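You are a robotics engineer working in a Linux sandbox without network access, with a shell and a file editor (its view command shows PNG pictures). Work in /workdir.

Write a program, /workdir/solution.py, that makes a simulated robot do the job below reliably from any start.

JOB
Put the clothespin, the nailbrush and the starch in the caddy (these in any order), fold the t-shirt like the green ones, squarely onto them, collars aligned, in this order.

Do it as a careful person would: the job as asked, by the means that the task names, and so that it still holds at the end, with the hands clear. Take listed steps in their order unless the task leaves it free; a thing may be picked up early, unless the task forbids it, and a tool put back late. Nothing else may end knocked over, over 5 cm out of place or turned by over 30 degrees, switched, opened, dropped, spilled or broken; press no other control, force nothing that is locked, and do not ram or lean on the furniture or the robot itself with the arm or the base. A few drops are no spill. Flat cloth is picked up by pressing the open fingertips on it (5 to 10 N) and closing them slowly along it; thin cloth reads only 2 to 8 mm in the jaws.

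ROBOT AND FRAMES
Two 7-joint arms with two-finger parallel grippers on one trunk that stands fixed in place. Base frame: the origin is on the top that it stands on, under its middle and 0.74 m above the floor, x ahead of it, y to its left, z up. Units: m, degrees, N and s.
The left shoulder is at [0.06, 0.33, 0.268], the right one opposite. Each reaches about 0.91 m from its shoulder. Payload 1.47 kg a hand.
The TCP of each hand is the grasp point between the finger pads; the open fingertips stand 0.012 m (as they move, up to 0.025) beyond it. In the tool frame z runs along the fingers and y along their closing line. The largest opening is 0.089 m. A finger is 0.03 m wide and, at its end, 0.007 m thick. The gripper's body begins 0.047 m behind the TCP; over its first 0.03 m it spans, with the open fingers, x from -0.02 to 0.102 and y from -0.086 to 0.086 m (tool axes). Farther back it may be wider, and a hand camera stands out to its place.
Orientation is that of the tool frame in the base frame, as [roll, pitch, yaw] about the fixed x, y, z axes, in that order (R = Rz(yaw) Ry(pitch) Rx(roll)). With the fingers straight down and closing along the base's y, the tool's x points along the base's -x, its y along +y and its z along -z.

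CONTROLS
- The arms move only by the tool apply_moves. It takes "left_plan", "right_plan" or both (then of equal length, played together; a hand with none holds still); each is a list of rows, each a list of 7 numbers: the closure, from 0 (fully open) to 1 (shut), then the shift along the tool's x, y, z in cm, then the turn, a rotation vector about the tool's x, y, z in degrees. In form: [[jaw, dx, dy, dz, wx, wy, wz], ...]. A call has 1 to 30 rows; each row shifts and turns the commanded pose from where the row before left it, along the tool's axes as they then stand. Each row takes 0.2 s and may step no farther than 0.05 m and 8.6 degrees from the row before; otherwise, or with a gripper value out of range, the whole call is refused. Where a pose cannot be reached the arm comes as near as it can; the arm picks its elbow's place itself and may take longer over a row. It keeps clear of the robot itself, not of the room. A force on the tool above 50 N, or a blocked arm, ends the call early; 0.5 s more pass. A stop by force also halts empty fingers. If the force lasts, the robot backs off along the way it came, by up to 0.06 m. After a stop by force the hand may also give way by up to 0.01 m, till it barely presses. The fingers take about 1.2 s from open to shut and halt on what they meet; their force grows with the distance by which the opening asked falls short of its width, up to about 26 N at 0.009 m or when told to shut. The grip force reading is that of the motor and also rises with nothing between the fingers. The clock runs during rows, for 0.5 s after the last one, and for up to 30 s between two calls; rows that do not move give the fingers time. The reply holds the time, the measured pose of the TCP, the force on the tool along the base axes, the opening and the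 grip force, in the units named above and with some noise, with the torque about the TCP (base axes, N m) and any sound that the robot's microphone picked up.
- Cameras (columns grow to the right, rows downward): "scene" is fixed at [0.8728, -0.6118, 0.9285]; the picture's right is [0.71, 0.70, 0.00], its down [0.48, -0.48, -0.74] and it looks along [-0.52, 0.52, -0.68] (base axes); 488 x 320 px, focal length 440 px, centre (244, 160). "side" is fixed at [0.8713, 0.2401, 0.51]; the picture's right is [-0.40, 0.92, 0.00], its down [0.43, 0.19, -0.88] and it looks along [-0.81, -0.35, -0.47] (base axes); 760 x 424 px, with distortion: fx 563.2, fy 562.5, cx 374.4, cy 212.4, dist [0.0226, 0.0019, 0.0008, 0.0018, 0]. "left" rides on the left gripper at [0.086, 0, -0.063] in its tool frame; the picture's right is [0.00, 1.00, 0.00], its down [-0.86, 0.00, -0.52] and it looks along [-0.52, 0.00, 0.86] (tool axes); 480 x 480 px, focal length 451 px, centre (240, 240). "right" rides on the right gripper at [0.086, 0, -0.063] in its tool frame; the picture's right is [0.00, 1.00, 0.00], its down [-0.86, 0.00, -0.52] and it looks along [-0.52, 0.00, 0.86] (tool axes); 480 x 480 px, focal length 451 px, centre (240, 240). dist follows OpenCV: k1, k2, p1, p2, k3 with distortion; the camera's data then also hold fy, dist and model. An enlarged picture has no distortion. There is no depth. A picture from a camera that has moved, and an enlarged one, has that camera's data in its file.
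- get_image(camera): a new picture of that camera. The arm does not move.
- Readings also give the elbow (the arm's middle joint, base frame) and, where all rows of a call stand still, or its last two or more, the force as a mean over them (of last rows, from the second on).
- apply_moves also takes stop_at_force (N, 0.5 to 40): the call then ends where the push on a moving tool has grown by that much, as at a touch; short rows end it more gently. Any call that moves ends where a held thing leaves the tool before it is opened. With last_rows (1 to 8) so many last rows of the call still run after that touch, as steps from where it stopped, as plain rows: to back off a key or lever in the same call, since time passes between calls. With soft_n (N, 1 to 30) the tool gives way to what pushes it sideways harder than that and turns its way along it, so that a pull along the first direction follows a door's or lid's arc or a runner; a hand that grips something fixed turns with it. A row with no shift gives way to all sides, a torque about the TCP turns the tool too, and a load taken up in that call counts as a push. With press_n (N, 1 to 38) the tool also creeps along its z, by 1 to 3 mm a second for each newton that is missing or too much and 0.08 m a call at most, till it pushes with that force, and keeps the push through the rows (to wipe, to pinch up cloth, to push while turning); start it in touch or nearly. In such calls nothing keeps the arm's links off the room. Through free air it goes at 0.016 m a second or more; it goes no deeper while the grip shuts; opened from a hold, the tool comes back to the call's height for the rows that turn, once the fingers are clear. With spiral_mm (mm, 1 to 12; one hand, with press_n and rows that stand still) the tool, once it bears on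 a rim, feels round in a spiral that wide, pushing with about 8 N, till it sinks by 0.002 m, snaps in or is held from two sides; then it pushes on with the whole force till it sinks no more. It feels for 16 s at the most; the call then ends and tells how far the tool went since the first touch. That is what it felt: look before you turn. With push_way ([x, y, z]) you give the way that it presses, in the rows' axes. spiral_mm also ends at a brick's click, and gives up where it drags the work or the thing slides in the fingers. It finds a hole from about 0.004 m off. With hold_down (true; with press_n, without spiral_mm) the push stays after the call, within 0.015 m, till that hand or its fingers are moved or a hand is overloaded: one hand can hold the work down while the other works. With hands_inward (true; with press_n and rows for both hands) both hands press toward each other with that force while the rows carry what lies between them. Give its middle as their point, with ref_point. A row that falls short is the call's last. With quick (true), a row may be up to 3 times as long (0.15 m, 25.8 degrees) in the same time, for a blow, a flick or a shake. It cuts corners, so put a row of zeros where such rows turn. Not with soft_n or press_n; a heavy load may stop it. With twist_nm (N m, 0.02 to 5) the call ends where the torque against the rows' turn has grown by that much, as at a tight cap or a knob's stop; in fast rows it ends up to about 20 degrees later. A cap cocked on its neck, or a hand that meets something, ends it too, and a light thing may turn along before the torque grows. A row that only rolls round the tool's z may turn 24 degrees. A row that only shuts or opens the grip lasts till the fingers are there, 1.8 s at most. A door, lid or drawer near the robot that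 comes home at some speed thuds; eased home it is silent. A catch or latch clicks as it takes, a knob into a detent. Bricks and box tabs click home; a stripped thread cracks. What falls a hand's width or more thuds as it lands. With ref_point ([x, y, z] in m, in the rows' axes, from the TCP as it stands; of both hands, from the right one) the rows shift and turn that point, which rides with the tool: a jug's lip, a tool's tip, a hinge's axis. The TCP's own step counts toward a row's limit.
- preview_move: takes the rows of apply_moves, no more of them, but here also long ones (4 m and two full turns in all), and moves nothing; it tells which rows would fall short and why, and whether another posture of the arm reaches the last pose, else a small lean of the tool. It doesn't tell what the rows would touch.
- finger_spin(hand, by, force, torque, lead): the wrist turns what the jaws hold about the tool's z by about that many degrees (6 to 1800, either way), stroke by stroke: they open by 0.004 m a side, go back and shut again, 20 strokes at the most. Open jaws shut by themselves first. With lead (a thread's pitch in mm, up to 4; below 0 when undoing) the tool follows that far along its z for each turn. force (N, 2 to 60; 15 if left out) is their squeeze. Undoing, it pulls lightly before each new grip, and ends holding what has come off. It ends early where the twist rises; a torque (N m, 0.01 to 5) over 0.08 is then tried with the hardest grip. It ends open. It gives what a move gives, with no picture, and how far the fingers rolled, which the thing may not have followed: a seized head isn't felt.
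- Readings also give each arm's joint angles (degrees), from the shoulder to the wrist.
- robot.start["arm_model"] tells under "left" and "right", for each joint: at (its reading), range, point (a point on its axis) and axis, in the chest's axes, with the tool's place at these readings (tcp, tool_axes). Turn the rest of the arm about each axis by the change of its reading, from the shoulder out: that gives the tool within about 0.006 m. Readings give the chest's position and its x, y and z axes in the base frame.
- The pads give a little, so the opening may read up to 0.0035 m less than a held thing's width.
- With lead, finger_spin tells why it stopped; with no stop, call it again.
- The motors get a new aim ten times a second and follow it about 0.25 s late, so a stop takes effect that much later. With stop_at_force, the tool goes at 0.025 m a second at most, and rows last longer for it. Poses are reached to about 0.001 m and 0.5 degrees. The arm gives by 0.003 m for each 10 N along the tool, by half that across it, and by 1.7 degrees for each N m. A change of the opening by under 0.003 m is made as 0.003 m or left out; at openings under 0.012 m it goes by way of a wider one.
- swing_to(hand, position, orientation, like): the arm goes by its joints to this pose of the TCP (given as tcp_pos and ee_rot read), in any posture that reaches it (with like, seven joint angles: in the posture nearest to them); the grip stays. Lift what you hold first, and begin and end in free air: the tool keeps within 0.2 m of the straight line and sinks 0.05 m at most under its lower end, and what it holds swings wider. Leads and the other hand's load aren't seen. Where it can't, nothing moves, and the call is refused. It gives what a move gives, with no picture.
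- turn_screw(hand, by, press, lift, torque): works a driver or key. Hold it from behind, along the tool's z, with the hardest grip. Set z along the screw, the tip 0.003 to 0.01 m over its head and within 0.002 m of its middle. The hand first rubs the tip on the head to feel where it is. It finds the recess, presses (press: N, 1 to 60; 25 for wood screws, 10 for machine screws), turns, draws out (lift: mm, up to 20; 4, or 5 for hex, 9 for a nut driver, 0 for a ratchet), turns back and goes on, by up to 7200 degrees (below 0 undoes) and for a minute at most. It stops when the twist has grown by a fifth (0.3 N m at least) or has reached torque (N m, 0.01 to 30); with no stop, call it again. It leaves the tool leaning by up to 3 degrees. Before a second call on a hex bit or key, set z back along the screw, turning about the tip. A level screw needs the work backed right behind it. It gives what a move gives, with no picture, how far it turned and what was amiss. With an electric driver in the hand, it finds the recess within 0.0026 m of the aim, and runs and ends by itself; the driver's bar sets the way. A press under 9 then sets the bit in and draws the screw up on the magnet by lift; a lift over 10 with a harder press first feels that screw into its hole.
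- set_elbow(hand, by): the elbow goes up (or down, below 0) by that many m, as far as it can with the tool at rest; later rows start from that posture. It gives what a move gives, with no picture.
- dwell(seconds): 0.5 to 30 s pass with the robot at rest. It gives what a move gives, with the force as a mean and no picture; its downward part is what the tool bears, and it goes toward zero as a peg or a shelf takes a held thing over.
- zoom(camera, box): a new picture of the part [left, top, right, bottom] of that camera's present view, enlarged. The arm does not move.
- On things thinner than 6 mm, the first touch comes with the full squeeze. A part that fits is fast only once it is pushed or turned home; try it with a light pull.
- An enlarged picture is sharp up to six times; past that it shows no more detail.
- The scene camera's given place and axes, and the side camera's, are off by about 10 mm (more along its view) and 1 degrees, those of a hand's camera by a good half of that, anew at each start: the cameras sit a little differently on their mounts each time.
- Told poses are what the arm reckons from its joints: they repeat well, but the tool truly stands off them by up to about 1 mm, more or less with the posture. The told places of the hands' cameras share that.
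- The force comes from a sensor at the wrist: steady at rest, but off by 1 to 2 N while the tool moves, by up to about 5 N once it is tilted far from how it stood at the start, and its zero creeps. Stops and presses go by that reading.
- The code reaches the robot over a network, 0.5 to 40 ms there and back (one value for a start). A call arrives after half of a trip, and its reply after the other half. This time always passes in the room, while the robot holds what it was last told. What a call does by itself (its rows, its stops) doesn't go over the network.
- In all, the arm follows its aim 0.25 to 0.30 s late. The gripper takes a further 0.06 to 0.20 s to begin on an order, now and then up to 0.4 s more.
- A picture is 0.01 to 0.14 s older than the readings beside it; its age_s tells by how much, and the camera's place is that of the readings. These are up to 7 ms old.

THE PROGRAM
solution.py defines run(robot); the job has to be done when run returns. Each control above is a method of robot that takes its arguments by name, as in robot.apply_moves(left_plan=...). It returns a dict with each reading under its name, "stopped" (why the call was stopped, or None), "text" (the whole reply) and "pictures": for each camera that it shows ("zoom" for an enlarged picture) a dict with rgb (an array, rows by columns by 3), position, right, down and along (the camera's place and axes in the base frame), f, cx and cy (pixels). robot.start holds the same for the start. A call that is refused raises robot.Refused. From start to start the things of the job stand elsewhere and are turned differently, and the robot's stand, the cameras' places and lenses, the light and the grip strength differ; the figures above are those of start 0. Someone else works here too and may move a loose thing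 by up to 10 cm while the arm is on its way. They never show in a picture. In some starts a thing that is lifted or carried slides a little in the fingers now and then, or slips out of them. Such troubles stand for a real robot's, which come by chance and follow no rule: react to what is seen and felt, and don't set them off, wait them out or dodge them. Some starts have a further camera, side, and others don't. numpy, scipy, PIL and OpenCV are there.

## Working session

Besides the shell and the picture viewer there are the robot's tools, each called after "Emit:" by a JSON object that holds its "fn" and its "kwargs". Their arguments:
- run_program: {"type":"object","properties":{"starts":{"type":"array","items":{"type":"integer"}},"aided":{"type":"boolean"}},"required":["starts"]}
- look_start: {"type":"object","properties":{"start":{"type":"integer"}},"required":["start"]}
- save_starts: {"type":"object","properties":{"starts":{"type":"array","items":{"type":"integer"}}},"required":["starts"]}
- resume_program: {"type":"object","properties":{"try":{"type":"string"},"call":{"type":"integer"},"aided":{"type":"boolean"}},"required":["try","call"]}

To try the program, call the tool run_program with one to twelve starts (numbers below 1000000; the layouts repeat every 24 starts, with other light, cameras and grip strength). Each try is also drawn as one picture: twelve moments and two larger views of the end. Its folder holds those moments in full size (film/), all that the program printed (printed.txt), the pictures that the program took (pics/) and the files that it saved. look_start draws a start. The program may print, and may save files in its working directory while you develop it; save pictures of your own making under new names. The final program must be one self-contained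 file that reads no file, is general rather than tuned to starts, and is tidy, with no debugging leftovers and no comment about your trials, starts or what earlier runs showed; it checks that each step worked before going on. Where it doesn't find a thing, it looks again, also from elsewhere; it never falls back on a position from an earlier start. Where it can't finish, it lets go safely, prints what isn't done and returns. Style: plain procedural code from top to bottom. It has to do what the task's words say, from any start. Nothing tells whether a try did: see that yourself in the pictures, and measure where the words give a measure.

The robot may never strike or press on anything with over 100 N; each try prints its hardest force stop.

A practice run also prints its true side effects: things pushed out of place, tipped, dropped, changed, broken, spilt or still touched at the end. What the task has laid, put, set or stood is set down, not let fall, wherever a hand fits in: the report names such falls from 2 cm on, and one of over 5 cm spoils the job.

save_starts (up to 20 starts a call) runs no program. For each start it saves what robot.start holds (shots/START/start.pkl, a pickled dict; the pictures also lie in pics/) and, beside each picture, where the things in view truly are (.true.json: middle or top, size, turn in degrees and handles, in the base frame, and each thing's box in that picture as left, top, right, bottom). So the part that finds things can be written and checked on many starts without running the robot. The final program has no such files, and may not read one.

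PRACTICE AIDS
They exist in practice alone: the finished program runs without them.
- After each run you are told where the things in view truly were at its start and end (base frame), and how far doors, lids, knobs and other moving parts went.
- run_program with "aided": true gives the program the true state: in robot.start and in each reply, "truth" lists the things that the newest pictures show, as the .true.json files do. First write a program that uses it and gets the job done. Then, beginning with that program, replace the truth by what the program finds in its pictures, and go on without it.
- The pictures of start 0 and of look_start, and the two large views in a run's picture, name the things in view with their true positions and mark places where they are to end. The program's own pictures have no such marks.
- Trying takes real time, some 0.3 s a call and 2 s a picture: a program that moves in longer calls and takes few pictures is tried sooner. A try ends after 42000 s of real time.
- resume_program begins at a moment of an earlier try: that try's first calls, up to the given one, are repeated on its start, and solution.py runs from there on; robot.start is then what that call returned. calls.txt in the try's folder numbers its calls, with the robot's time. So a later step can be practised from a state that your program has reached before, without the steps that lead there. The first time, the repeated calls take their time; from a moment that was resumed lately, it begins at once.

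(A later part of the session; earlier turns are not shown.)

Emit:
{"fn": "run_program", "kwargs": {"starts": [0,1,2,3,8,9,13,15,17,18,19,21], "aided": true}}

```text
start 0: the program ran to its end; ended at 110 s after 94 calls; force stops 0; side effects: none; picture: runs/008_start0/film.png
truly, at the start (base frame, m): clothespin middle [0.404, 0.022, 0.008], turned 105.0 degrees; line caddy top [0.185, -0.185, 0.004], turned 90.0 degrees; nailbrush middle [0.392, -0.254, 0.012], turned -92.0 degrees; starch middle [0.319, -0.129, 0.013], turned -165.0 degrees; yellow t-shirt middle [0.254, 0.124, 0.024], its own corners (two of the hem, then the upper outer ends) [[0.257, 0.093, 0.001], [0.272, 0.113, 0.001], [0.239, 0.176, 0.001], [0.332, 0.096, 0.007]], the middle of its top edge [0.194, 0.133, 0.01], 23% lying open; caddy middle [0.185, -0.185, 0.021], turned 90.0 degrees
truly, at the end (base frame, m): clothespin middle [0.166, -0.158, 0.012], turned 0.0 degrees; line caddy top [0.187, -0.186, 0.004], turned 90.0 degrees; nailbrush middle [0.159, -0.213, 0.016], turned -180.0 degrees; starch middle [0.236, -0.188, 0.017], turned 90.0 degrees; yellow t-shirt middle [0.254, 0.124, 0.024], its own corners (two of the hem, then the upper outer ends) [[0.257, 0.093, 0.001], [0.272, 0.113, 0.001], [0.239, 0.176, 0.001], [0.332, 0.096, 0.007]], the middle of its top edge [0.194, 0.133, 0.01], 23% lying open; folded green t-shirt middle [0.167, 0.512, 0.031], turned 95.0 degrees; folded green t-shirt middle [0.165, 0.518, 0.01], turned 92.0 degrees

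start 1: the program ran to its end; ended at 106 s after 93 calls; force stops 0; side effects: none; picture: runs/008_start1/film.png
truly, at the start (base frame, m): clothespin middle [0.399, -0.199, 0.008], turned -176.0 degrees; line caddy top [0.185, -0.185, 0.004], turned 90.0 degrees; nailbrush middle [0.442, -0.08, 0.012], turned 102.0 degrees; starch middle [0.312, -0.312, 0.013], turned -137.0 degrees; yellow t-shirt middle [0.202, 0.162, 0.024], its own corners (two of the hem, then the upper outer ends) [[0.219, 0.136, 0.001], [0.223, 0.161, 0.001], [0.164, 0.201, 0.001], [0.283, 0.174, 0.007]], the middle of its top edge [0.145, 0.142, 0.01], 23% lying open; caddy middle [0.185, -0.185, 0.021], turned 90.0 degrees
truly, at the end (base frame, m): clothespin middle [0.165, -0.154, 0.012], turned 180.0 degrees; line caddy top [0.188, -0.184, 0.004], turned 90.0 degrees; nailbrush middle [0.161, -0.209, 0.016], turned 0.0 degrees; starch middle [0.237, -0.182, 0.017], turned -90.0 degrees; yellow t-shirt middle [0.202, 0.162, 0.024], its own corners (two of the hem, then the upper outer ends) [[0.219, 0.136, 0.001], [0.223, 0.161, 0.001], [0.164, 0.201, 0.001], [0.283, 0.174, 0.007]], the middle of its top edge [0.145, 0.142, 0.01], 23% lying open; folded green t-shirt middle [0.32, 0.457, 0.031], turned 82.0 degrees; folded green t-shirt middle [0.323, 0.472, 0.01], turned 80.0 degrees

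start 2: the program ran to its end; ended at 111 s after 94 calls; force stops 0; side effects: none; picture: runs/008_start2/film.png
truly, at the start (base frame, m): clothespin middle [0.465, -0.269, 0.008], turned 5.0 degrees; line caddy top [0.235, -0.135, 0.004], turned 90.0 degrees; nailbrush middle [0.478, -0.022, 0.012], turned 92.0 degrees; starch middle [0.392, -0.141, 0.013], turned 116.0 degrees; yellow t-shirt middle [0.313, 0.217, 0.024], its own corners (two of the hem, then the upper outer ends) [[0.332, 0.193, 0.001], [0.334, 0.218, 0.001], [0.273, 0.254, 0.001], [0.394, 0.235, 0.007]], the middle of its top edge [0.258, 0.194, 0.01], 24% lying open; caddy middle [0.235, -0.135, 0.021], turned 90.0 degrees
truly, at the end (base frame, m): clothespin middle [0.213, -0.107, 0.012], turned 0.0 degrees; line caddy top [0.236, -0.134, 0.004], turned 89.0 degrees; nailbrush middle [0.208, -0.162, 0.016], turned 0.0 degrees; starch middle [0.283, -0.136, 0.017], turned 89.0 degrees; yellow t-shirt middle [0.313, 0.217, 0.024], its own corners (two of the hem, then the upper outer ends) [[0.332, 0.193, 0.001], [0.334, 0.218, 0.001], [0.273, 0.254, 0.001], [0.394, 0.235, 0.007]], the middle of its top edge [0.258, 0.194, 0.01], 24% lying open; folded green t-shirt middle [0.205, 0.625, 0.031], turned 72.0 degrees; folded green t-shirt middle [0.21, 0.631, 0.01], turned 70.0 degrees

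start 3: the program ran to its end; ended at 110 s after 93 calls; force stops 0; side effects: none; picture: runs/008_start3/film.png
truly, at the start (base frame, m): clothespin middle [0.44, -0.429, 0.008], turned 93.0 degrees; line caddy top [0.185, -0.485, 0.004], turned 90.0 degrees; nailbrush middle [0.33, -0.431, 0.012], turned -137.0 degrees; starch middle [0.333, -0.558, 0.013], turned -63.0 degrees; yellow t-shirt middle [0.23, -0.16, 0.024], its own corners (two of the hem, then the upper outer ends) [[0.245, -0.187, 0.001], [0.251, -0.163, 0.001], [0.195, -0.119, 0.001], [0.313, -0.155, 0.007]], the middle of its top edge [0.172, -0.176, 0.01], 23% lying open; caddy middle [0.185, -0.485, 0.021], turned 90.0 degrees; folded green t-shirt middle [0.297, 0.272, 0.031], turned 113.0 degrees; folded green t-shirt middle [0.295, 0.28, 0.01], turned 110.0 degrees
truly, at the end (base frame, m): clothespin middle [0.166, -0.457, 0.012], turned 180.0 degrees; line caddy top [0.185, -0.485, 0.004], turned 90.0 degrees; nailbrush middle [0.16, -0.511, 0.016], turned -180.0 degrees; starch middle [0.235, -0.485, 0.017], turned -90.0 degrees; yellow t-shirt middle [0.23, -0.16, 0.024], its own corners (two of the hem, then the upper outer ends) [[0.245, -0.187, 0.001], [0.251, -0.163, 0.001], [0.195, -0.119, 0.001], [0.313, -0.155, 0.007]], the middle of its top edge [0.172, -0.176, 0.01], 23% lying open; folded green t-shirt middle [0.297, 0.272, 0.031], turned 113.0 degrees; folded green t-shirt middle [0.295, 0.28, 0.01], turned 110.0 degrees

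start 8: the program ran to its end; ended at 112 s after 94 calls; force stops 0; side effects: none; picture: runs/008_start8/film.png
truly, at the start (base frame, m): clothespin middle [0.405, 0.009, 0.008], turned -89.0 degrees; line caddy top [0.235, -0.135, 0.004], turned 90.0 degrees; nailbrush middle [0.285, 0.038, 0.012], turned 10.0 degrees; starch middle [0.365, -0.175, 0.013], turned -92.0 degrees; yellow t-shirt middle [0.264, 0.195, 0.024], its own corners (two of the hem, then the upper outer ends) [[0.277, 0.168, 0.001], [0.284, 0.192, 0.001], [0.231, 0.238, 0.001], [0.346, 0.196, 0.007]], the middle of its top edge [0.205, 0.182, 0.01], 23% lying open; caddy middle [0.235, -0.135, 0.021], turned 90.0 degrees
truly, at the end (base frame, m): clothespin middle [0.21, -0.106, 0.012], turned 179.0 degrees; line caddy top [0.235, -0.136, 0.004], turned 90.0 degrees; nailbrush middle [0.207, -0.16, 0.016], turned 0.0 degrees; starch middle [0.281, -0.135, 0.017], turned -89.0 degrees; yellow t-shirt middle [0.264, 0.195, 0.023], its own corners (two of the hem, then the upper outer ends) [[0.277, 0.168, 0.001], [0.284, 0.192, 0.001], [0.231, 0.238, 0.001], [0.346, 0.196, 0.007]], the middle of its top edge [0.205, 0.182, 0.01], 23% lying open; folded green t-shirt middle [0.282, 0.616, 0.031], turned 110.0 degrees; folded green t-shirt middle [0.28, 0.622, 0.01], turned 108.0 degrees

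start 9: the program ran to its end; ended at 88 s after 78 calls; force stops 0; side effects: none; picture: runs/008_start9/film.png
truly, at the start (base frame, m): clothespin middle [0.41, -0.327, 0.008], turned -116.0 degrees; line caddy top [0.235, -0.335, 0.004], turned 90.0 degrees; nailbrush middle [0.375, -0.222, 0.012], turned -82.0 degrees; starch middle [0.324, -0.458, 0.013], turned 91.0 degrees; yellow t-shirt middle [0.299, -0.031, 0.024], its own corners (two of the hem, then the upper outer ends) [[0.294, -0.061, 0.001], [0.314, -0.045, 0.001], [0.297, 0.024, 0.001], [0.367, -0.077, 0.007]], the middle of its top edge [0.243, -0.007, 0.01], 23% lying open; caddy middle [0.235, -0.335, 0.021], turned 90.0 degrees
truly, at the end (base frame, m): clothespin middle [0.212, -0.306, 0.012], turned 180.0 degrees; line caddy top [0.235, -0.335, 0.004], turned 90.0 degrees; nailbrush middle [0.208, -0.361, 0.016], turned 180.0 degrees; starch middle [0.282, -0.334, 0.017], turned 90.0 degrees; yellow t-shirt middle [0.299, -0.031, 0.024], its own corners (two of the hem, then the upper outer ends) [[0.294, -0.061, 0.001], [0.314, -0.045, 0.001], [0.297, 0.024, 0.001], [0.367, -0.077, 0.007]], the middle of its top edge [0.243, -0.007, 0.01], 23% lying open; folded green t-shirt middle [0.296, 0.349, 0.031], turned 60.0 degrees; folded green t-shirt middle [0.303, 0.351, 0.01], turned 58.0 degrees

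start 13: the program ran to its end; ended at 107 s after 93 calls; force stops 0; side effects: none; picture: runs/008_start13/film.png
truly, at the start (base frame, m): clothespin middle [0.432, -0.167, 0.008], turned 69.0 degrees; line caddy top [0.235, -0.135, 0.004], turned 90.0 degrees; nailbrush middle [0.368, -0.114, 0.012], turned 81.0 degrees; starch middle [0.485, 0.067, 0.013], turned 160.0 degrees; yellow t-shirt middle [0.247, 0.237, 0.024], its own corners (two of the hem, then the upper outer ends) [[0.244, 0.207, 0.001], [0.263, 0.224, 0.001], [0.242, 0.291, 0.001], [0.318, 0.195, 0.007]], the middle of its top edge [0.19, 0.257, 0.01], 23% lying open; caddy middle [0.235, -0.135, 0.021], turned 90.0 degrees
truly, at the end (base frame, m): clothespin middle [0.215, -0.107, 0.012], turned 1.0 degrees; line caddy top [0.233, -0.135, 0.004], turned 91.0 degrees; nailbrush middle [0.209, -0.162, 0.016], turned 1.0 degrees; starch middle [0.281, -0.133, 0.017], turned 91.0 degrees; yellow t-shirt middle [0.247, 0.237, 0.024], its own corners (two of the hem, then the upper outer ends) [[0.244, 0.207, 0.001], [0.263, 0.224, 0.001], [0.242, 0.291, 0.001], [0.318, 0.195, 0.007]], the middle of its top edge [0.19, 0.257, 0.01], 23% lying open; folded green t-shirt middle [0.291, 0.604, 0.031], turned 106.0 degrees; folded green t-shirt middle [0.288, 0.608, 0.01], turned 104.0 degrees

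start 15: the program ran to its end; ended at 110 s after 93 calls; force stops 0; side effects: none; picture: runs/008_start15/film.png
truly, at the start (base frame, m): clothespin middle [0.441, -0.28, 0.008], turned -170.0 degrees; line caddy top [0.348, -0.127, 0.004], turned -47.0 degrees; nailbrush middle [0.528, -0.105, 0.012], turned 100.0 degrees; starch middle [0.54, -0.283, 0.013], turned -93.0 degrees; yellow t-shirt middle [0.301, 0.176, 0.024], its own corners (two of the hem, then the upper outer ends) [[0.31, 0.147, 0.001], [0.321, 0.17, 0.001], [0.275, 0.224, 0.001], [0.383, 0.165, 0.007]], the middle of its top edge [0.241, 0.173, 0.01], 23% lying open; caddy middle [0.348, -0.127, 0.021], turned -47.0 degrees
truly, at the end (base frame, m): clothespin middle [0.31, -0.121, 0.012], turned -138.0 degrees; line caddy top [0.346, -0.127, 0.004], turned -48.0 degrees; nailbrush middle [0.344, -0.162, 0.016], turned 41.0 degrees; starch middle [0.383, -0.093, 0.017], turned -48.0 degrees; yellow t-shirt middle [0.301, 0.176, 0.024], its own corners (two of the hem, then the upper outer ends) [[0.31, 0.147, 0.001], [0.321, 0.17, 0.001], [0.275, 0.224, 0.001], [0.383, 0.165, 0.007]], the middle of its top edge [0.241, 0.173, 0.01], 23% lying open; folded green t-shirt middle [0.42, 0.524, 0.031], turned 96.0 degrees; folded green t-shirt middle [0.418, 0.529, 0.01], turned 93.0 degrees

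start 17: the program ran to its end; ended at 135 s after 132 calls; force stops 0; side effects: none; picture: runs/008_start17/film.png
truly, at the start (base frame, m): clothespin middle [0.479, -0.255, 0.008], turned 22.0 degrees; line caddy top [0.294, -0.116, 0.004], turned -150.0 degrees; nailbrush middle [0.424, -0.15, 0.012], turned 96.0 degrees; starch middle [0.485, -0.034, 0.013], turned -36.0 degrees; yellow t-shirt middle [0.306, 0.257, 0.024], its own corners (two of the hem, then the upper outer ends) [[0.307, 0.226, 0.001], [0.323, 0.245, 0.001], [0.293, 0.31, 0.001], [0.381, 0.224, 0.007]], the middle of its top edge [0.246, 0.269, 0.01], 24% lying open; caddy middle [0.294, -0.116, 0.021], turned -150.0 degrees
truly, at the end (base frame, m): clothespin middle [0.283, -0.145, 0.012], turned 124.0 degrees; line caddy top [0.304, -0.112, 0.004], turned -147.0 degrees; nailbrush middle [0.424, -0.15, 0.012], turned 96.0 degrees; starch middle [0.277, -0.071, 0.017], turned 34.0 degrees; yellow t-shirt middle [0.306, 0.257, 0.024], its own corners (two of the hem, then the upper outer ends) [[0.307, 0.226, 0.001], [0.323, 0.245, 0.001], [0.293, 0.31, 0.001], [0.381, 0.224, 0.007]], the middle of its top edge [0.246, 0.269, 0.01], 24% lying open; folded green t-shirt middle [0.228, 0.537, 0.031], turned 66.0 degrees; folded green t-shirt middle [0.234, 0.539, 0.01], turned 64.0 degrees

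start 18: the program ran to its end; ended at 102 s after 93 calls; force stops 0; side effects: none; picture: runs/008_start18/film.png
truly, at the start (base frame, m): clothespin middle [0.357, -0.03, 0.008], turned -8.0 degrees; line caddy top [0.268, -0.185, 0.004], turned -162.0 degrees; nailbrush middle [0.429, -0.244, 0.012], turned 13.0 degrees; starch middle [0.467, 0.08, 0.013], turned -60.0 degrees; yellow t-shirt middle [0.332, 0.271, 0.024], its own corners (two of the hem, then the upper outer ends) [[0.349, 0.246, 0.001], [0.352, 0.271, 0.001], [0.292, 0.308, 0.001], [0.413, 0.286, 0.007]], the middle of its top edge [0.275, 0.248, 0.01], 23% lying open; caddy middle [0.268, -0.185, 0.021], turned -162.0 degrees; folded green t-shirt middle [0.288, 0.494, 0.031], turned 72.0 degrees; folded green t-shirt middle [0.293, 0.5, 0.01], turned 69.0 degrees
truly, at the end (base frame, m): clothespin middle [0.24, -0.214, 0.012], turned 109.0 degrees; line caddy top [0.267, -0.186, 0.004], turned -162.0 degrees; nailbrush middle [0.297, -0.199, 0.016], turned 108.0 degrees; starch middle [0.249, -0.136, 0.017], turned 18.0 degrees; yellow t-shirt middle [0.332, 0.271, 0.024], its own corners (two of the hem, then the upper outer ends) [[0.349, 0.246, 0.001], [0.352, 0.271, 0.001], [0.292, 0.308, 0.001], [0.413, 0.286, 0.007]], the middle of its top edge [0.275, 0.248, 0.01], 23% lying open; folded green t-shirt middle [0.288, 0.494, 0.031], turned 72.0 degrees; folded green t-shirt middle [0.293, 0.5, 0.01], turned 69.0 degrees

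start 19: the program ran to its end; ended at 121 s after 103 calls; force stops 0; side effects: line caddy was pushed out of place; pressed on porch wall with the arm or base; picture: runs/008_start19/film.png
truly, at the start (base frame, m): clothespin middle [0.428, 0.079, 0.008], turned 162.0 degrees; line caddy top [0.332, -0.141, 0.004], turned 135.0 degrees; nailbrush middle [0.485, -0.053, 0.012], turned 167.0 degrees; starch middle [0.559, -0.137, 0.013], turned 135.0 degrees; yellow t-shirt middle [0.098, 0.135, 0.024], its own corners (two of the hem, then the upper outer ends) [[0.119, 0.112, 0.001], [0.118, 0.138, 0.001], [0.053, 0.166, 0.001], [0.176, 0.161, 0.007]], the middle of its top edge [0.045, 0.104, 0.01], 24% lying open; caddy middle [0.332, -0.141, 0.021], turned 135.0 degrees
truly, at the end (base frame, m): clothespin middle [0.196, -0.353, 0.012], turned -136.0 degrees; line caddy top [0.234, -0.368, 0.004], turned 135.0 degrees; nailbrush middle [0.233, -0.403, 0.016], turned -135.0 degrees; starch middle [0.266, -0.335, 0.017], turned 134.0 degrees; yellow t-shirt middle [0.098, 0.135, 0.024], its own corners (two of the hem, then the upper outer ends) [[0.119, 0.112, 0.001], [0.118, 0.138, 0.001], [0.053, 0.166, 0.001], [0.176, 0.161, 0.007]], the middle of its top edge [0.045, 0.104, 0.01], 24% lying open; caddy middle [0.234, -0.368, 0.021], turned 135.0 degrees; folded green t-shirt middle [-0.108, 0.431, 0.031], turned 146.0 degrees; folded green t-shirt middle [-0.111, 0.431, 0.01], turned 144.0 degrees

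start 21: the program ran to its end; ended at 110 s after 94 calls; force stops 0; side effects: none; picture: runs/008_start21/film.png
truly, at the start (base frame, m): clothespin middle [0.387, -0.293, 0.008], turned -160.0 degrees; line caddy top [0.361, -0.127, 0.004], turned -12.0 degrees; nailbrush middle [0.526, -0.088, 0.012], turned -139.0 degrees; starch middle [0.497, -0.277, 0.013], turned 78.0 degrees; yellow t-shirt middle [0.347, 0.133, 0.024], its own corners (two of the hem, then the upper outer ends) [[0.356, 0.104, 0.001], [0.367, 0.127, 0.001], [0.321, 0.181, 0.001], [0.429, 0.123, 0.007]], the middle of its top edge [0.287, 0.129, 0.01], 24% lying open; caddy middle [0.361, -0.127, 0.021], turned -12.0 degrees; folded green t-shirt middle [0.336, 0.432, 0.031], turned 107.0 degrees; folded green t-shirt middle [0.334, 0.436, 0.01], turned 104.0 degrees
truly, at the end (base frame, m): clothespin middle [0.324, -0.141, 0.012], turned -102.0 degrees; line caddy top [0.359, -0.128, 0.004], turned -11.0 degrees; nailbrush middle [0.378, -0.157, 0.016], turned -102.0 degrees; starch middle [0.367, -0.08, 0.017], turned 169.0 degrees; yellow t-shirt middle [0.347, 0.133, 0.024], its own corners (two of the hem, then the upper outer ends) [[0.356, 0.104, 0.001], [0.367, 0.127, 0.001], [0.321, 0.181, 0.001], [0.429, 0.123, 0.007]], the middle of its top edge [0.287, 0.129, 0.01], 24% lying open; folded green t-shirt middle [0.336, 0.432, 0.031], turned 107.0 degrees; folded green t-shirt middle [0.334, 0.436, 0.01], turned 104.0 degrees
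```

```bash
cd /workdir; for s in 17 19; do echo == $s; cut -c1-250 runs/008_start$s/log.txt | grep -v "^  \[" | head -50;  grep -E "short|block|force" runs/008_start$s/log.txt | cut -c1-420; done; echo; grep -hE "^(pile|inside|failed|raised|joints|room)" runs/008_start{0,1,2,3,8,9,13,15,18,21}/log.txt | grep -v "inside {'nailbrush': 0.0, 'clothespin': 0.0, 'starch': 0.0" | cut -c1-130 | grep -E "^(pile|raised|joints|failed|room)" | head -70; grep -lE "short|Traceback" runs/008*/log.txt
```

```text
== 17
0 {'lay': [(0.54, 0.46, 0), (0.49, 0.37, 0), (0.33, 0.22, 0), (0.15, 0.08, 5), (0.06, 0.03, 10), (0.02, 0.014, 10)], 'speed': 0.045, 'arc': 0.8, 'lean': 25, 'crease': 0.104, 'hands': 1, 'most': 60, 'inset': 0.014, 'jaws': 0.04}
mount {'left': [3.3, 0.8, -1.8, 0.3, -0.1, 0.5], 'right': [4.0, -3.6, -7.0, -0.2, -0.4, -0.0]} 274
pile [  0.326   0.484 152.189] [0.23 0.54] 0.007 {'name': 'folded green t-shirt', 'centre': [0.234, 0.539, 0.01], 'size': [0.189, 0.229, 0.021], 'yaw': 64.0, 'tilt': 0, 'foot_top_z': [-0.002, 0.022]}
inside {'nailbrush': 0.0, 'clothespin': 0.0, 'starch': 0.0}
pick nailbrush [ 0.4248 -0.1543] 96.0 {'name': 'nailbrush', 'centre': [0.424, -0.15, 0.012], 'size': [0.078, 0.03, 0.024], 'yaw': 96.0, 'tilt': 0, 'foot_top_z': [0.0, 0.024]}
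inside {'nailbrush': 0.0, 'clothespin': 0.0, 'starch': 0.0}
pick nailbrush [ 0.422 -0.153] 95.8 {'name': 'nailbrush', 'centre': [0.424, -0.15, 0.012], 'size': [0.078, 0.03, 0.024], 'yaw': 96.0, 'tilt': 0, 'foot_top_z': [0.0, 0.024]}
inside {'nailbrush': 0.0, 'clothespin': 0.0, 'starch': 0.0}
pick nailbrush [ 0.4242 -0.1541] 95.8 {'name': 'nailbrush', 'centre': [0.424, -0.15, 0.012], 'size': [0.078, 0.03, 0.024], 'yaw': 96.0, 'tilt': 0, 'foot_top_z': [0.0, 0.024]}
inside {'nailbrush': 0.0, 'clothespin': 0.0, 'starch': 0.0}
pick nailbrush [ 0.4242 -0.153 ] 95.9 {'name': 'nailbrush', 'centre': [0.424, -0.15, 0.012], 'size': [0.078, 0.03, 0.024], 'yaw': 96.0, 'tilt': 0, 'foot_top_z': [0.0, 0.024]}
inside {'nailbrush': 0.0, 'clothespin': 0.0, 'starch': 0.0}
pick nailbrush [ 0.4251 -0.1542] 95.9 {'name': 'nailbrush', 'centre': [0.424, -0.15, 0.012], 'size': [0.078, 0.03, 0.024], 'yaw': 96.0, 'tilt': 0, 'foot_top_z': [0.0, 0.024]}
inside {'nailbrush': 0.0, 'clothespin': 0.0, 'starch': 0.0}
pick clothespin [ 0.4747 -0.2561] 21.7 {'name': 'clothespin', 'centre': [0.479, -0.255, 0.008], 'size': [0.085, 0.022, 0.016], 'yaw': 22.0, 'tilt': 0, 'foot_top_z': [0.0, 0.016]}
inside {'nailbrush': 0.0, 'clothespin': 0.9, 'starch': 0.0}
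pick starch [ 0.4818 -0.0372] 144.4 {'name': 'starch', 'centre': [0.485, -0.034, 0.013], 'size': [0.066, 0.036, 0.026], 'yaw': -36.0, 'tilt': 0, 'foot_top_z': [0.0, 0.026]}
inside {'nailbrush': 0.0, 'clothespin': 1.19, 'starch': 0.92}
failed ['nailbrush'] ['nailbrush']
room [0.097 0.008 0.258] [-0.056 -0.169] [ 0.305 -0.113] {'name': 'caddy', 'centre': [0.306, -0.113, 0.021], 'size': [0.135, 0.15, 0.042], 'yaw': -146.0, 'tilt': 0, 'foot_top_z': [0.0, 0.042]}
inside {'nailbrush': 0.0, 'clothespin': 1.24, 'starch': 0.93}
slid [ 0.249 -0.282] [ 0.249 -0.283] {'name': 'caddy', 'centre': [0.306, -0.113, 0.021], 'size': [0.135, 0.15, 0.042], 'yaw': -146.0, 'tilt': 0, 'foot_top_z': [0.0, 0.042]}
joints right [48.3, -42.9, -54.2, 133.7, -34.5, 77.6, -48.5] [-0.026, -0.4899, 0.504]
raised right [-2.7, -22.8, -14.9, 135.9, -6.4, 66.5, -73.7] [-0.007, -0.34, 0.558] 118.2 time_s: 118.2 left_tcp_pos: [0.3372, 0.0803, 0.5619] left_ee_rot: [179.8, -31.1, -89.7] left_ft_force: [0.2, 0.1, 0.5] left_wrist_torque: [0.03, 0.03,
truth ([[0.307, 0.226, 0.001], [0.323, 0.245, 0.001], [0.293, 0.31, 0.001], [0.381, 0.224, 0.007]], [0.246, 0.269, 0.01], 0.24, 0.068)
[0.37412435 0.15121885]
pile [  0.338   0.504 160.387] [0.231 0.539] 0.007 {'name': 'folded green t-shirt', 'centre': [0.234, 0.539, 0.01], 'size': [0.189, 0.229, 0.021], 'yaw': 64.0, 'tilt': 0, 'foot_top_z': [-0.002, 0.022]}
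inside {'nailbrush': 0.0, 'clothespin': 1.12, 'starch': 0.91}
slid [ 0.305 -0.113] [ 0.305 -0.112] {'name': 'caddy', 'centre': [0.249, -0.283, 0.021], 'size': [0.135, 0.15, 0.042], 'yaw': -146.0, 'tilt': 0, 'foot_top_z': [0.0, 0.042]}
inside {'nailbrush': 0.0, 'clothespin': 1.13, 'starch': 0.91}
['nailbrush']
  [items] rows 1 t 23.6 real 5 r [0.424, -0.139, 0.032] [276, 0, 0] F[-0.1, -0.5, 1.6] o0.05 g0.3 e0.13 stopped in row 1 (right hand): the force on the tool changed by as much as was asked; the commanded pose now lies on the row's line, as far along as the tool got
  [items] rows 1 t 32.4 real 4 r [0.421, -0.137, 0.039] [276, 0, 0] F[0.6, 0.3, 2.5] o0.05 g0.0 e0.13 stopped in row 1 (right hand): the force on the tool changed by as much as was asked; the commanded pose now lies on the row's line, as far along as the tool got
  [items] rows 1 t 41.2 real 5 r [0.425, -0.138, 0.039] [276, 0, 0] F[0.5, 0.1, 1.6] o0.05 g0.3 e0.13 stopped in row 1 (right hand): the force on the tool changed by as much as was asked; the commanded pose now lies on the row's line, as far along as the tool got
  [items] rows 1 t 50.6 real 5 r [0.424, -0.137, 0.04] [276, 0, 0] F[0.0, -0.7, 1.8] o0.05 g0.1 e0.13 stopped in row 1 (right hand): the force on the tool changed by as much as was asked; the commanded pose now lies on the row's line, as far along as the tool got
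  [items] rows 1 t 58.6 real 4 r [0.425, -0.138, 0.04] [276, 0, 0] F[0.6, -0.3, 1.9] o0.05 g0.0 e0.13 stopped in row 1 (right hand): the force on the tool changed by as much as was asked; the commanded pose now lies on the row's line, as far along as the tool got
  [items] rows 2 t 96.3 real 12 r [0.281, -0.075, 0.004] [304, 0, 0] F[-0.3, 0.1, 0.7] o0.0651 g12.8 e0.10 stopped in row 2 (right hand): the force on the tool changed by as much as was asked; the commanded pose now lies on the row's line, as far along as the tool got
raised right [-2.7, -22.8, -14.9, 135.9, -6.4, 66.5, -73.7] [-0.007, -0.34, 0.558] 118.2 time_s: 118.2 left_tcp_pos: [0.3372, 0.0803, 0.5619] left_ee_rot: [179.8, -31.1, -89.7] left_ft_force: [0.2, 0.1, 0.5] left_wrist_torque: [0.03, 0.03,
== 19
0 {'lay': [(0.54, 0.46, 0), (0.49, 0.37, 0), (0.33, 0.22, 0), (0.15, 0.08, 5), (0.06, 0.03, 10), (0.02, 0.014, 10)], 'speed': 0.045, 'arc': 0.8, 'lean': 25, 'crease': 0.104, 'hands': 1, 'most': 60, 'inset': 0.014, 'jaws': 0.04}
mount {'left': [0.6, 9.3, 13.2, 0.0, 0.1, -0.3], 'right': [-0.0, -1.2, 2.9, -0.1, 0.3, -0.2]} 285
pile [-3.70000e-02  5.16000e-01  2.31794e+02] [-0.109  0.433] 0.009 {'name': 'folded green t-shirt', 'centre': [-0.111, 0.431, 0.01], 'size': [0.189, 0.229, 0.021], 'yaw': 144.0, 'tilt': 0, 'foot_top_z': [-0.002, 0.022]}
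joints left [65.2, -61.4, -59.0, 131.0, -48.7, 92.0, -35.3] [-0.0022, 0.5709, 0.4321]
raised left [3.4, -23.4, -20.0, 135.5, -8.5, 67.0, -71.6] [-0.01, 0.3522, 0.557] 24.0 time_s: 24.0 left_tcp_pos: [0.3998, 0.4491, 0.2457] left_ee_rot: [179.9, 0.0, -59.9] left_ft_force: [0.2, -0.2, -0.5] left_wrist_torque: [0.03, 0.04, 
inside {'nailbrush': 0.0, 'clothespin': 0.0, 'starch': 0.0}
pick nailbrush [ 0.4844 -0.0536] 167.3 {'name': 'nailbrush', 'centre': [0.485, -0.053, 0.012], 'size': [0.078, 0.03, 0.024], 'yaw': 167.0, 'tilt': 0, 'foot_top_z': [0.0, 0.024]}
inside {'nailbrush': 0.89, 'clothespin': 0.0, 'starch': 0.0}
pick clothespin [0.426  0.0789] -18.3 {'name': 'clothespin', 'centre': [0.428, 0.079, 0.008], 'size': [0.085, 0.022, 0.016], 'yaw': 162.0, 'tilt': 0, 'foot_top_z': [0.0, 0.016]}
inside {'nailbrush': 0.88, 'clothespin': 0.0, 'starch': 0.0}
pick clothespin [0.4189 0.1567] -17.9 {'name': 'clothespin', 'centre': [0.42, 0.154, 0.008], 'size': [0.085, 0.022, 0.016], 'yaw': 162.0, 'tilt': 0, 'foot_top_z': [0.0, 0.016]}
inside {'nailbrush': 0.9, 'clothespin': 0.76, 'starch': 0.0}
pick starch [ 0.5592 -0.1379] 136.0 {'name': 'starch', 'centre': [0.559, -0.137, 0.013], 'size': [0.066, 0.036, 0.026], 'yaw': 135.0, 'tilt': 0, 'foot_top_z': [0.0, 0.026]}
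inside {'nailbrush': 0.92, 'clothespin': 0.75, 'starch': 0.94}
failed [] []
room [ 0.088 -0.038 -7.301] [-0.096 -0.229] [ 0.336 -0.135] {'name': 'caddy', 'centre': [0.332, -0.141, 0.021], 'size': [0.135, 0.15, 0.042], 'yaw': 135.0, 'tilt': 0, 'foot_top_z': [0.0, 0.042]}
inside {'nailbrush': 1.0, 'clothespin': 0.8, 'starch': 1.0}
slid [ 0.241 -0.364] [ 0.241 -0.369] {'name': 'caddy', 'centre': [0.234, -0.368, 0.021], 'size': [0.135, 0.15, 0.042], 'yaw': 135.0, 'tilt': 0, 'foot_top_z': [0.0, 0.042]}
joints right [18.6, -26.6, -33.2, 135.4, -15.2, 68.1, -65.8] [-0.0179, -0.387, 0.55]
raised right [8.9, -24.3, -25.0, 135.6, -10.8, 67.1, -69.8] [-0.0131, -0.3639, 0.555] 117.9 time_s: 117.9 left_tcp_pos: [0.3336, 0.0022, 0.5613] left_ee_rot: [-179.8, -30.8, -97.5] left_ft_force: [-0.1, 0.7, -0.2] left_wrist_torque: [-0.08, 0
truth ([[0.119, 0.112, 0.001], [0.118, 0.138, 0.001], [0.053, 0.166, 0.001], [0.176, 0.161, 0.007]], [0.045, 0.104, 0.01], 0.24, 0.068)
[0.22061598 0.10436501]
Traceback (most recent call last):
  File "solution.py", line 1057, in run
    tag("heap"); view, outline = overview(); log(free_corners(view, outline)[0]); look_at_pile([state["pile"]["middle"]]); travel({LEFT: parked(LEFT)}); slide_caddy(home); log(look_at_caddy()); return
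                                                                                  ~~~~~~~~~~~~^^^^^^^^^^^^^^^^^^^^^^^^^^^
  File "solution.py", line 738, in look_at_pile
    raise NotDone("the pile is not to be seen")
<run_path>.NotDone: the pile is not to be seen

raised left [3.4, -23.4, -20.0, 135.5, -8.5, 67.0, -71.6] [-0.01, 0.3522, 0.557] 24.0 time_s: 24.0 left_tcp_pos: [0.3998, 0.4491, 0.2457] left_ee_rot: [179.9, 0.0, -59.9] left_ft_force: [0.2, -0.2, -0.5] left_wrist_torque: [0.03, 0.04, 
  [items] rows 2 t 40.9 real 15 r [0.342, -0.166, 0.007] [225, 0, 0] F[-0.1, -0.2, 0.3] o0.0301 g28.5 e0.10 stopped in row 2 (right hand): the force on the tool changed by as much as was asked; the commanded pose now lies on the row's line, as far along as the tool got
  [items] rows 4 t 77.8 real 9 r [0.326, -0.141, 0.298] [249, 1, 16] F[-0.2, 0.1, 0.1] o0.0889 g0.1 e-0.03 stopped in row 4 (right hand): the arm was blocked (upper arm on something outside); the commanded pose is now the measured one
  [items] rows 2 t 93.9 real 13 r [0.364, -0.11, 0.005] [225, 0, 0] F[0.2, 0.1, 0.9] o0.0651 g10.0 e0.12 stopped in row 2 (right hand): the force on the tool changed by as much as was asked; the commanded pose now lies on the row's line, as far along as the tool got
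  [items] rows 4 t 98.2 real 8 r [0.365, -0.123, 0.227] [240, 1, 11] F[0.5, 1.4, -0.3] o0.0886 g0.1 e0.04 stopped in row 3 (right hand): the arm was blocked (upper arm on something outside); the commanded pose is now the measured one
  [room] rows 4 t 109.8 real 6 r [0.285, -0.409, 0.068] [225, 0, 0] F[0.0, -0.1, 0.3] o0.0241 g0.1 e-0.10 stopped in row 4 (right hand): the arm was blocked (upper arm on something outside); the commanded pose is now the measured one
  [room] rows 4 t 111.5 real 4 r [0.286, -0.411, 0.09] [228, -1, 2] F[-0.1, 0.0, 0.1] o0.0889 g0.1 e-0.10 stopped in row 2 (right hand): the arm was blocked (upper arm on something outside); the commanded pose is now the measured one
  [room] rows 4 t 113.2 real 6 r [0.295, -0.392, 0.121] [231, -2, 4] F[-0.1, -0.1, 0.3] o0.0889 g0.0 e-0.10 stopped in row 2 (right hand): the arm was blocked; the commanded pose is now the measured one
raised right [8.9, -24.3, -25.0, 135.6, -10.8, 67.1, -69.8] [-0.0131, -0.3639, 0.555] 117.9 time_s: 117.9 left_tcp_pos: [0.3336, 0.0022, 0.5613] left_ee_rot: [-179.8, -30.8, -97.5] left_ft_force: [-0.1, 0.7, -0.2] left_wrist_torque: [-0.08, 0

pile [  0.278   0.535 188.616] [0.168 0.516] 0.007 {'name': 'folded green t-shirt', 'centre': [0.165, 0.518, 0.01], 'size': [0.189
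joints left [37.4, -34.2, -47.6, 134.4, -26.0, 72.3, -56.5] [-0.024, 0.4431, 0.5299]
raised left [8.2, -24.1, -24.2, 135.5, -10.7, 67.1, -69.9] [-0.0119, 0.3621, 0.555] 18.5 time_s: 18.5 left_tcp_pos: [0.3998, 0.449
failed [] []
room [ 0.079  0.022 11.492] [ 0.028 -0.04 ] [ 0.188 -0.185] {'name': 'caddy', 'centre': [0.185, -0.185, 0.021], 'size': [0.135, 0.
joints right [79.2, -81.8, -56.0, 128.8, -60.7, 110.2, -24.4] [0.0491, -0.6192, 0.3389]
raised right [34.4, -32.2, -45.3, 134.4, -23.7, 71.4, -58.4] [-0.022, -0.4309, 0.536] 94.8 time_s: 94.8 left_tcp_pos: [0.2998, 0.1
pile [  0.279   0.51  180.677] [0.168 0.513] 0.008 {'name': 'folded green t-shirt', 'centre': [0.165, 0.518, 0.01], 'size': [0.189
pile [  0.43    0.433 167.914] [0.323 0.46 ] 0.008 {'name': 'folded green t-shirt', 'centre': [0.323, 0.472, 0.01], 'size': [0.189
failed [] []
room [ 0.079  0.022 11.517] [ 0.022 -0.045] [ 0.188 -0.183] {'name': 'caddy', 'centre': [0.185, -0.185, 0.021], 'size': [0.135, 0.
joints right [66.5, -63.3, -59.1, 130.7, -50.1, 93.5, -34.2] [0.0022, -0.577, 0.4241]
raised right [-1.7, -22.3, -15.5, 135.2, -6.5, 66.8, -73.6] [-0.005, -0.342, 0.5579] 91.6 time_s: 91.6 left_tcp_pos: [0.3001, 0.13
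pile [  0.434   0.457 177.339] [0.322 0.459] 0.009 {'name': 'folded green t-shirt', 'centre': [0.323, 0.472, 0.01], 'size': [0.189
pile [  0.307   0.58  158.068] [0.206 0.626] 0.008 {'name': 'folded green t-shirt', 'centre': [0.21, 0.631, 0.01], 'size': [0.189,
joints left [16.6, -25.8, -31.5, 135.3, -14.5, 67.8, -66.9] [-0.0159, 0.381, 0.5511]
raised left [3.5, -23.4, -20.3, 135.7, -8.8, 66.5, -71.7] [-0.0098, 0.3521, 0.557] 19.4 time_s: 19.4 left_tcp_pos: [0.4, 0.4511, 0
failed [] []
room [0.098 0.001 0.142] [-0.015 -0.125] [ 0.237 -0.132] {'name': 'caddy', 'centre': [0.235, -0.135, 0.021], 'size': [0.135, 0.15,
joints right [68.6, -67.2, -58.7, 130.5, -52.3, 96.8, -32.3] [0.007, -0.588, 0.4069]
raised right [13.3, -25.3, -28.7, 135.3, -12.9, 68.0, -67.9] [-0.015, -0.3739, 0.553] 96.3 time_s: 96.3 left_tcp_pos: [0.3383, 0.0
pile [  0.316   0.604 166.652] [0.207 0.627] 0.008 {'name': 'folded green t-shirt', 'centre': [0.21, 0.631, 0.01], 'size': [0.189,
pile [  0.397   0.325 205.884] [0.297 0.274] 0.006 {'name': 'folded green t-shirt', 'centre': [0.295, 0.28, 0.01], 'size': [0.189,
failed [] []
room [ 0.08  -0.018 -9.621] [ 0. -0.] [ 0.185 -0.485] {'name': 'caddy', 'centre': [0.185, -0.485, 0.021], 'size': [0.135, 0.15, 0.
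joints right [27.8, -29.9, -40.6, 134.9, -19.8, 70.0, -61.8] [-0.0231, -0.412, 0.5418]
raised right [2.1, -23.3, -19.1, 135.5, -7.6, 67.1, -72.6] [-0.0101, -0.35, 0.5571] 105.4 time_s: 105.4 left_tcp_pos: [0.3273, 0.0
pile [  0.404   0.308 198.997] [0.298 0.275] 0.007 {'name': 'folded green t-shirt', 'centre': [0.295, 0.28, 0.01], 'size': [0.189,
pile [  0.395   0.646 196.855] [0.285 0.618] 0.009 {'name': 'folded green t-shirt', 'centre': [0.28, 0.622, 0.01], 'size': [0.189,
joints left [21.6, -26.8, -35.5, 134.9, -16.8, 68.4, -64.4] [-0.0161, 0.3929, 0.5492]
raised left [13.6, -24.9, -28.9, 135.3, -12.9, 67.3, -67.6] [-0.0132, 0.3741, 0.553] 18.5 time_s: 18.5 left_tcp_pos: [0.4013, 0.45
failed [] []
room [0.098 0.001 0.137] [-0.014 -0.121] [ 0.236 -0.135] {'name': 'caddy', 'centre': [0.235, -0.135, 0.021], 'size': [0.135, 0.15,
joints right [53.5, -47.8, -56.4, 133.0, -38.5, 81.0, -44.5] [-0.0219, -0.5151, 0.486]
raised right [14.7, -25.6, -29.8, 135.5, -13.3, 67.9, -67.3] [-0.016, -0.377, 0.552] 92.8 time_s: 92.8 left_tcp_pos: [0.3373, 0.07
pile [  0.385   0.668 204.632] [0.284 0.618] 0.008 {'name': 'folded green t-shirt', 'centre': [0.28, 0.622, 0.01], 'size': [0.189,
pile [  0.4     0.305 154.634] [0.296 0.349] 0.009 {'name': 'folded green t-shirt', 'centre': [0.303, 0.351, 0.01], 'size': [0.189
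joints left [19.0, -26.6, -33.4, 135.3, -15.4, 68.1, -65.7] [-0.0181, 0.3869, 0.5501]
raised left [9.7, -24.6, -25.5, 135.7, -11.3, 66.9, -69.3] [-0.0139, 0.3661, 0.554] 20.2 time_s: 20.2 left_tcp_pos: [0.3999, 0.449
failed [] []
room [ 0.098 -0.021 -1.122] [ 0. -0.] [ 0.236 -0.334] {'name': 'caddy', 'centre': [0.235, -0.335, 0.021], 'size': [0.135, 0.15, 0.
joints right [52.4, -46.4, -56.2, 133.0, -37.6, 79.7, -45.7] [-0.023, -0.5091, 0.4909]
raised right [1.7, -23.0, -18.6, 135.6, -7.7, 66.6, -72.5] [-0.008, -0.3486, 0.5569] 82.9 time_s: 82.9 left_tcp_pos: [0.3392, 0.04
pile [  0.401   0.303 154.204] [0.299 0.349] 0.008 {'name': 'folded green t-shirt', 'centre': [0.303, 0.351, 0.01], 'size': [0.189
pile [  0.398   0.645 199.367] [0.293 0.606] 0.005 {'name': 'folded green t-shirt', 'centre': [0.288, 0.608, 0.01], 'size': [0.189
failed [] []
room [0.098 0.001 0.138] [-0.012 -0.123] [ 0.235 -0.134] {'name': 'caddy', 'centre': [0.235, -0.135, 0.021], 'size': [0.135, 0.15,
joints right [70.0, -68.6, -58.7, 130.1, -53.2, 97.8, -31.2] [0.0122, -0.5921, 0.4]
raised right [7.8, -23.8, -24.0, 135.3, -10.2, 67.0, -70.3] [-0.0109, -0.361, 0.555] 90.0 time_s: 90.0 left_tcp_pos: [0.3378, 0.07
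pile [  0.398   0.648 199.558] [0.293 0.608] 0.006 {'name': 'folded green t-shirt', 'centre': [0.288, 0.608, 0.01], 'size': [0.189
pile [  0.532   0.547 189.725] [0.422 0.525] 0.007 {'name': 'folded green t-shirt', 'centre': [0.418, 0.529, 0.01], 'size': [0.189
failed [] []
room [0.146 0.002 0.036] [-0.042 -0.164] [ 0.347 -0.127] {'name': 'caddy', 'centre': [0.348, -0.127, 0.021], 'size': [0.135, 0.15,
joints right [62.1, -57.9, -58.7, 131.6, -46.3, 89.0, -37.8] [-0.0101, -0.5571, 0.4471]
raised right [12.5, -25.0, -27.9, 135.4, -12.6, 67.9, -67.9] [-0.014, -0.3721, 0.5531] 92.1 time_s: 92.1 left_tcp_pos: [0.3856, 0.
pile [  0.531   0.547 189.543] [0.421 0.525] 0.007 {'name': 'folded green t-shirt', 'centre': [0.418, 0.529, 0.01], 'size': [0.189
pile [  0.393   0.451 158.778] [0.29  0.495] 0.006 {'name': 'folded green t-shirt', 'centre': [0.293, 0.5, 0.01], 'size': [0.189, 
failed [] []
room [0.097 0.001 0.132] [-0.016 -0.098] [ 0.267 -0.186] {'name': 'caddy', 'centre': [0.268, -0.185, 0.021], 'size': [0.135, 0.15,
joints right [16.7, -25.7, -31.5, 135.2, -14.0, 68.0, -66.9] [-0.015, -0.3812, 0.5511]
raised right [7.4, -23.7, -23.5, 135.4, -9.9, 67.2, -70.5] [-0.0101, -0.36, 0.556] 88.2 time_s: 88.2 left_tcp_pos: [0.3373, 0.0729
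pile [  0.399   0.471 165.806] [0.289 0.496] 0.006 {'name': 'folded green t-shirt', 'centre': [0.293, 0.5, 0.01], 'size': [0.189, 
pile [  0.445   0.452 192.248] [0.337 0.433] 0.008 {'name': 'folded green t-shirt', 'centre': [0.334, 0.436, 0.01], 'size': [0.189
joints left [16.9, -26.4, -31.6, 135.4, -14.6, 68.1, -66.5] [-0.0181, 0.3831, 0.55]
raised left [8.2, -24.4, -24.2, 135.6, -10.6, 67.2, -70.0] [-0.0128, 0.362, 0.555] 19.7 time_s: 19.7 left_tcp_pos: [0.3995, 0.4491
failed [] []
room [0.143 0.002 0.059] [-0.071 -0.169] [ 0.36  -0.126] {'name': 'caddy', 'centre': [0.361, -0.127, 0.021], 'size': [0.135, 0.15,
joints right [19.4, -26.7, -33.8, 135.1, -15.6, 68.4, -65.6] [-0.018, -0.3882, 0.5491]
raised right [10.7, -24.5, -26.4, 135.3, -11.6, 67.5, -69.2] [-0.013, -0.3682, 0.5539] 93.2 time_s: 93.2 left_tcp_pos: [0.3843, 0.
pile [  0.446   0.453 192.13 ] [0.337 0.434] 0.009 {'name': 'folded green t-shirt', 'centre': [0.334, 0.436, 0.01], 'size': [0.189
runs/008_start19/log.txt
```

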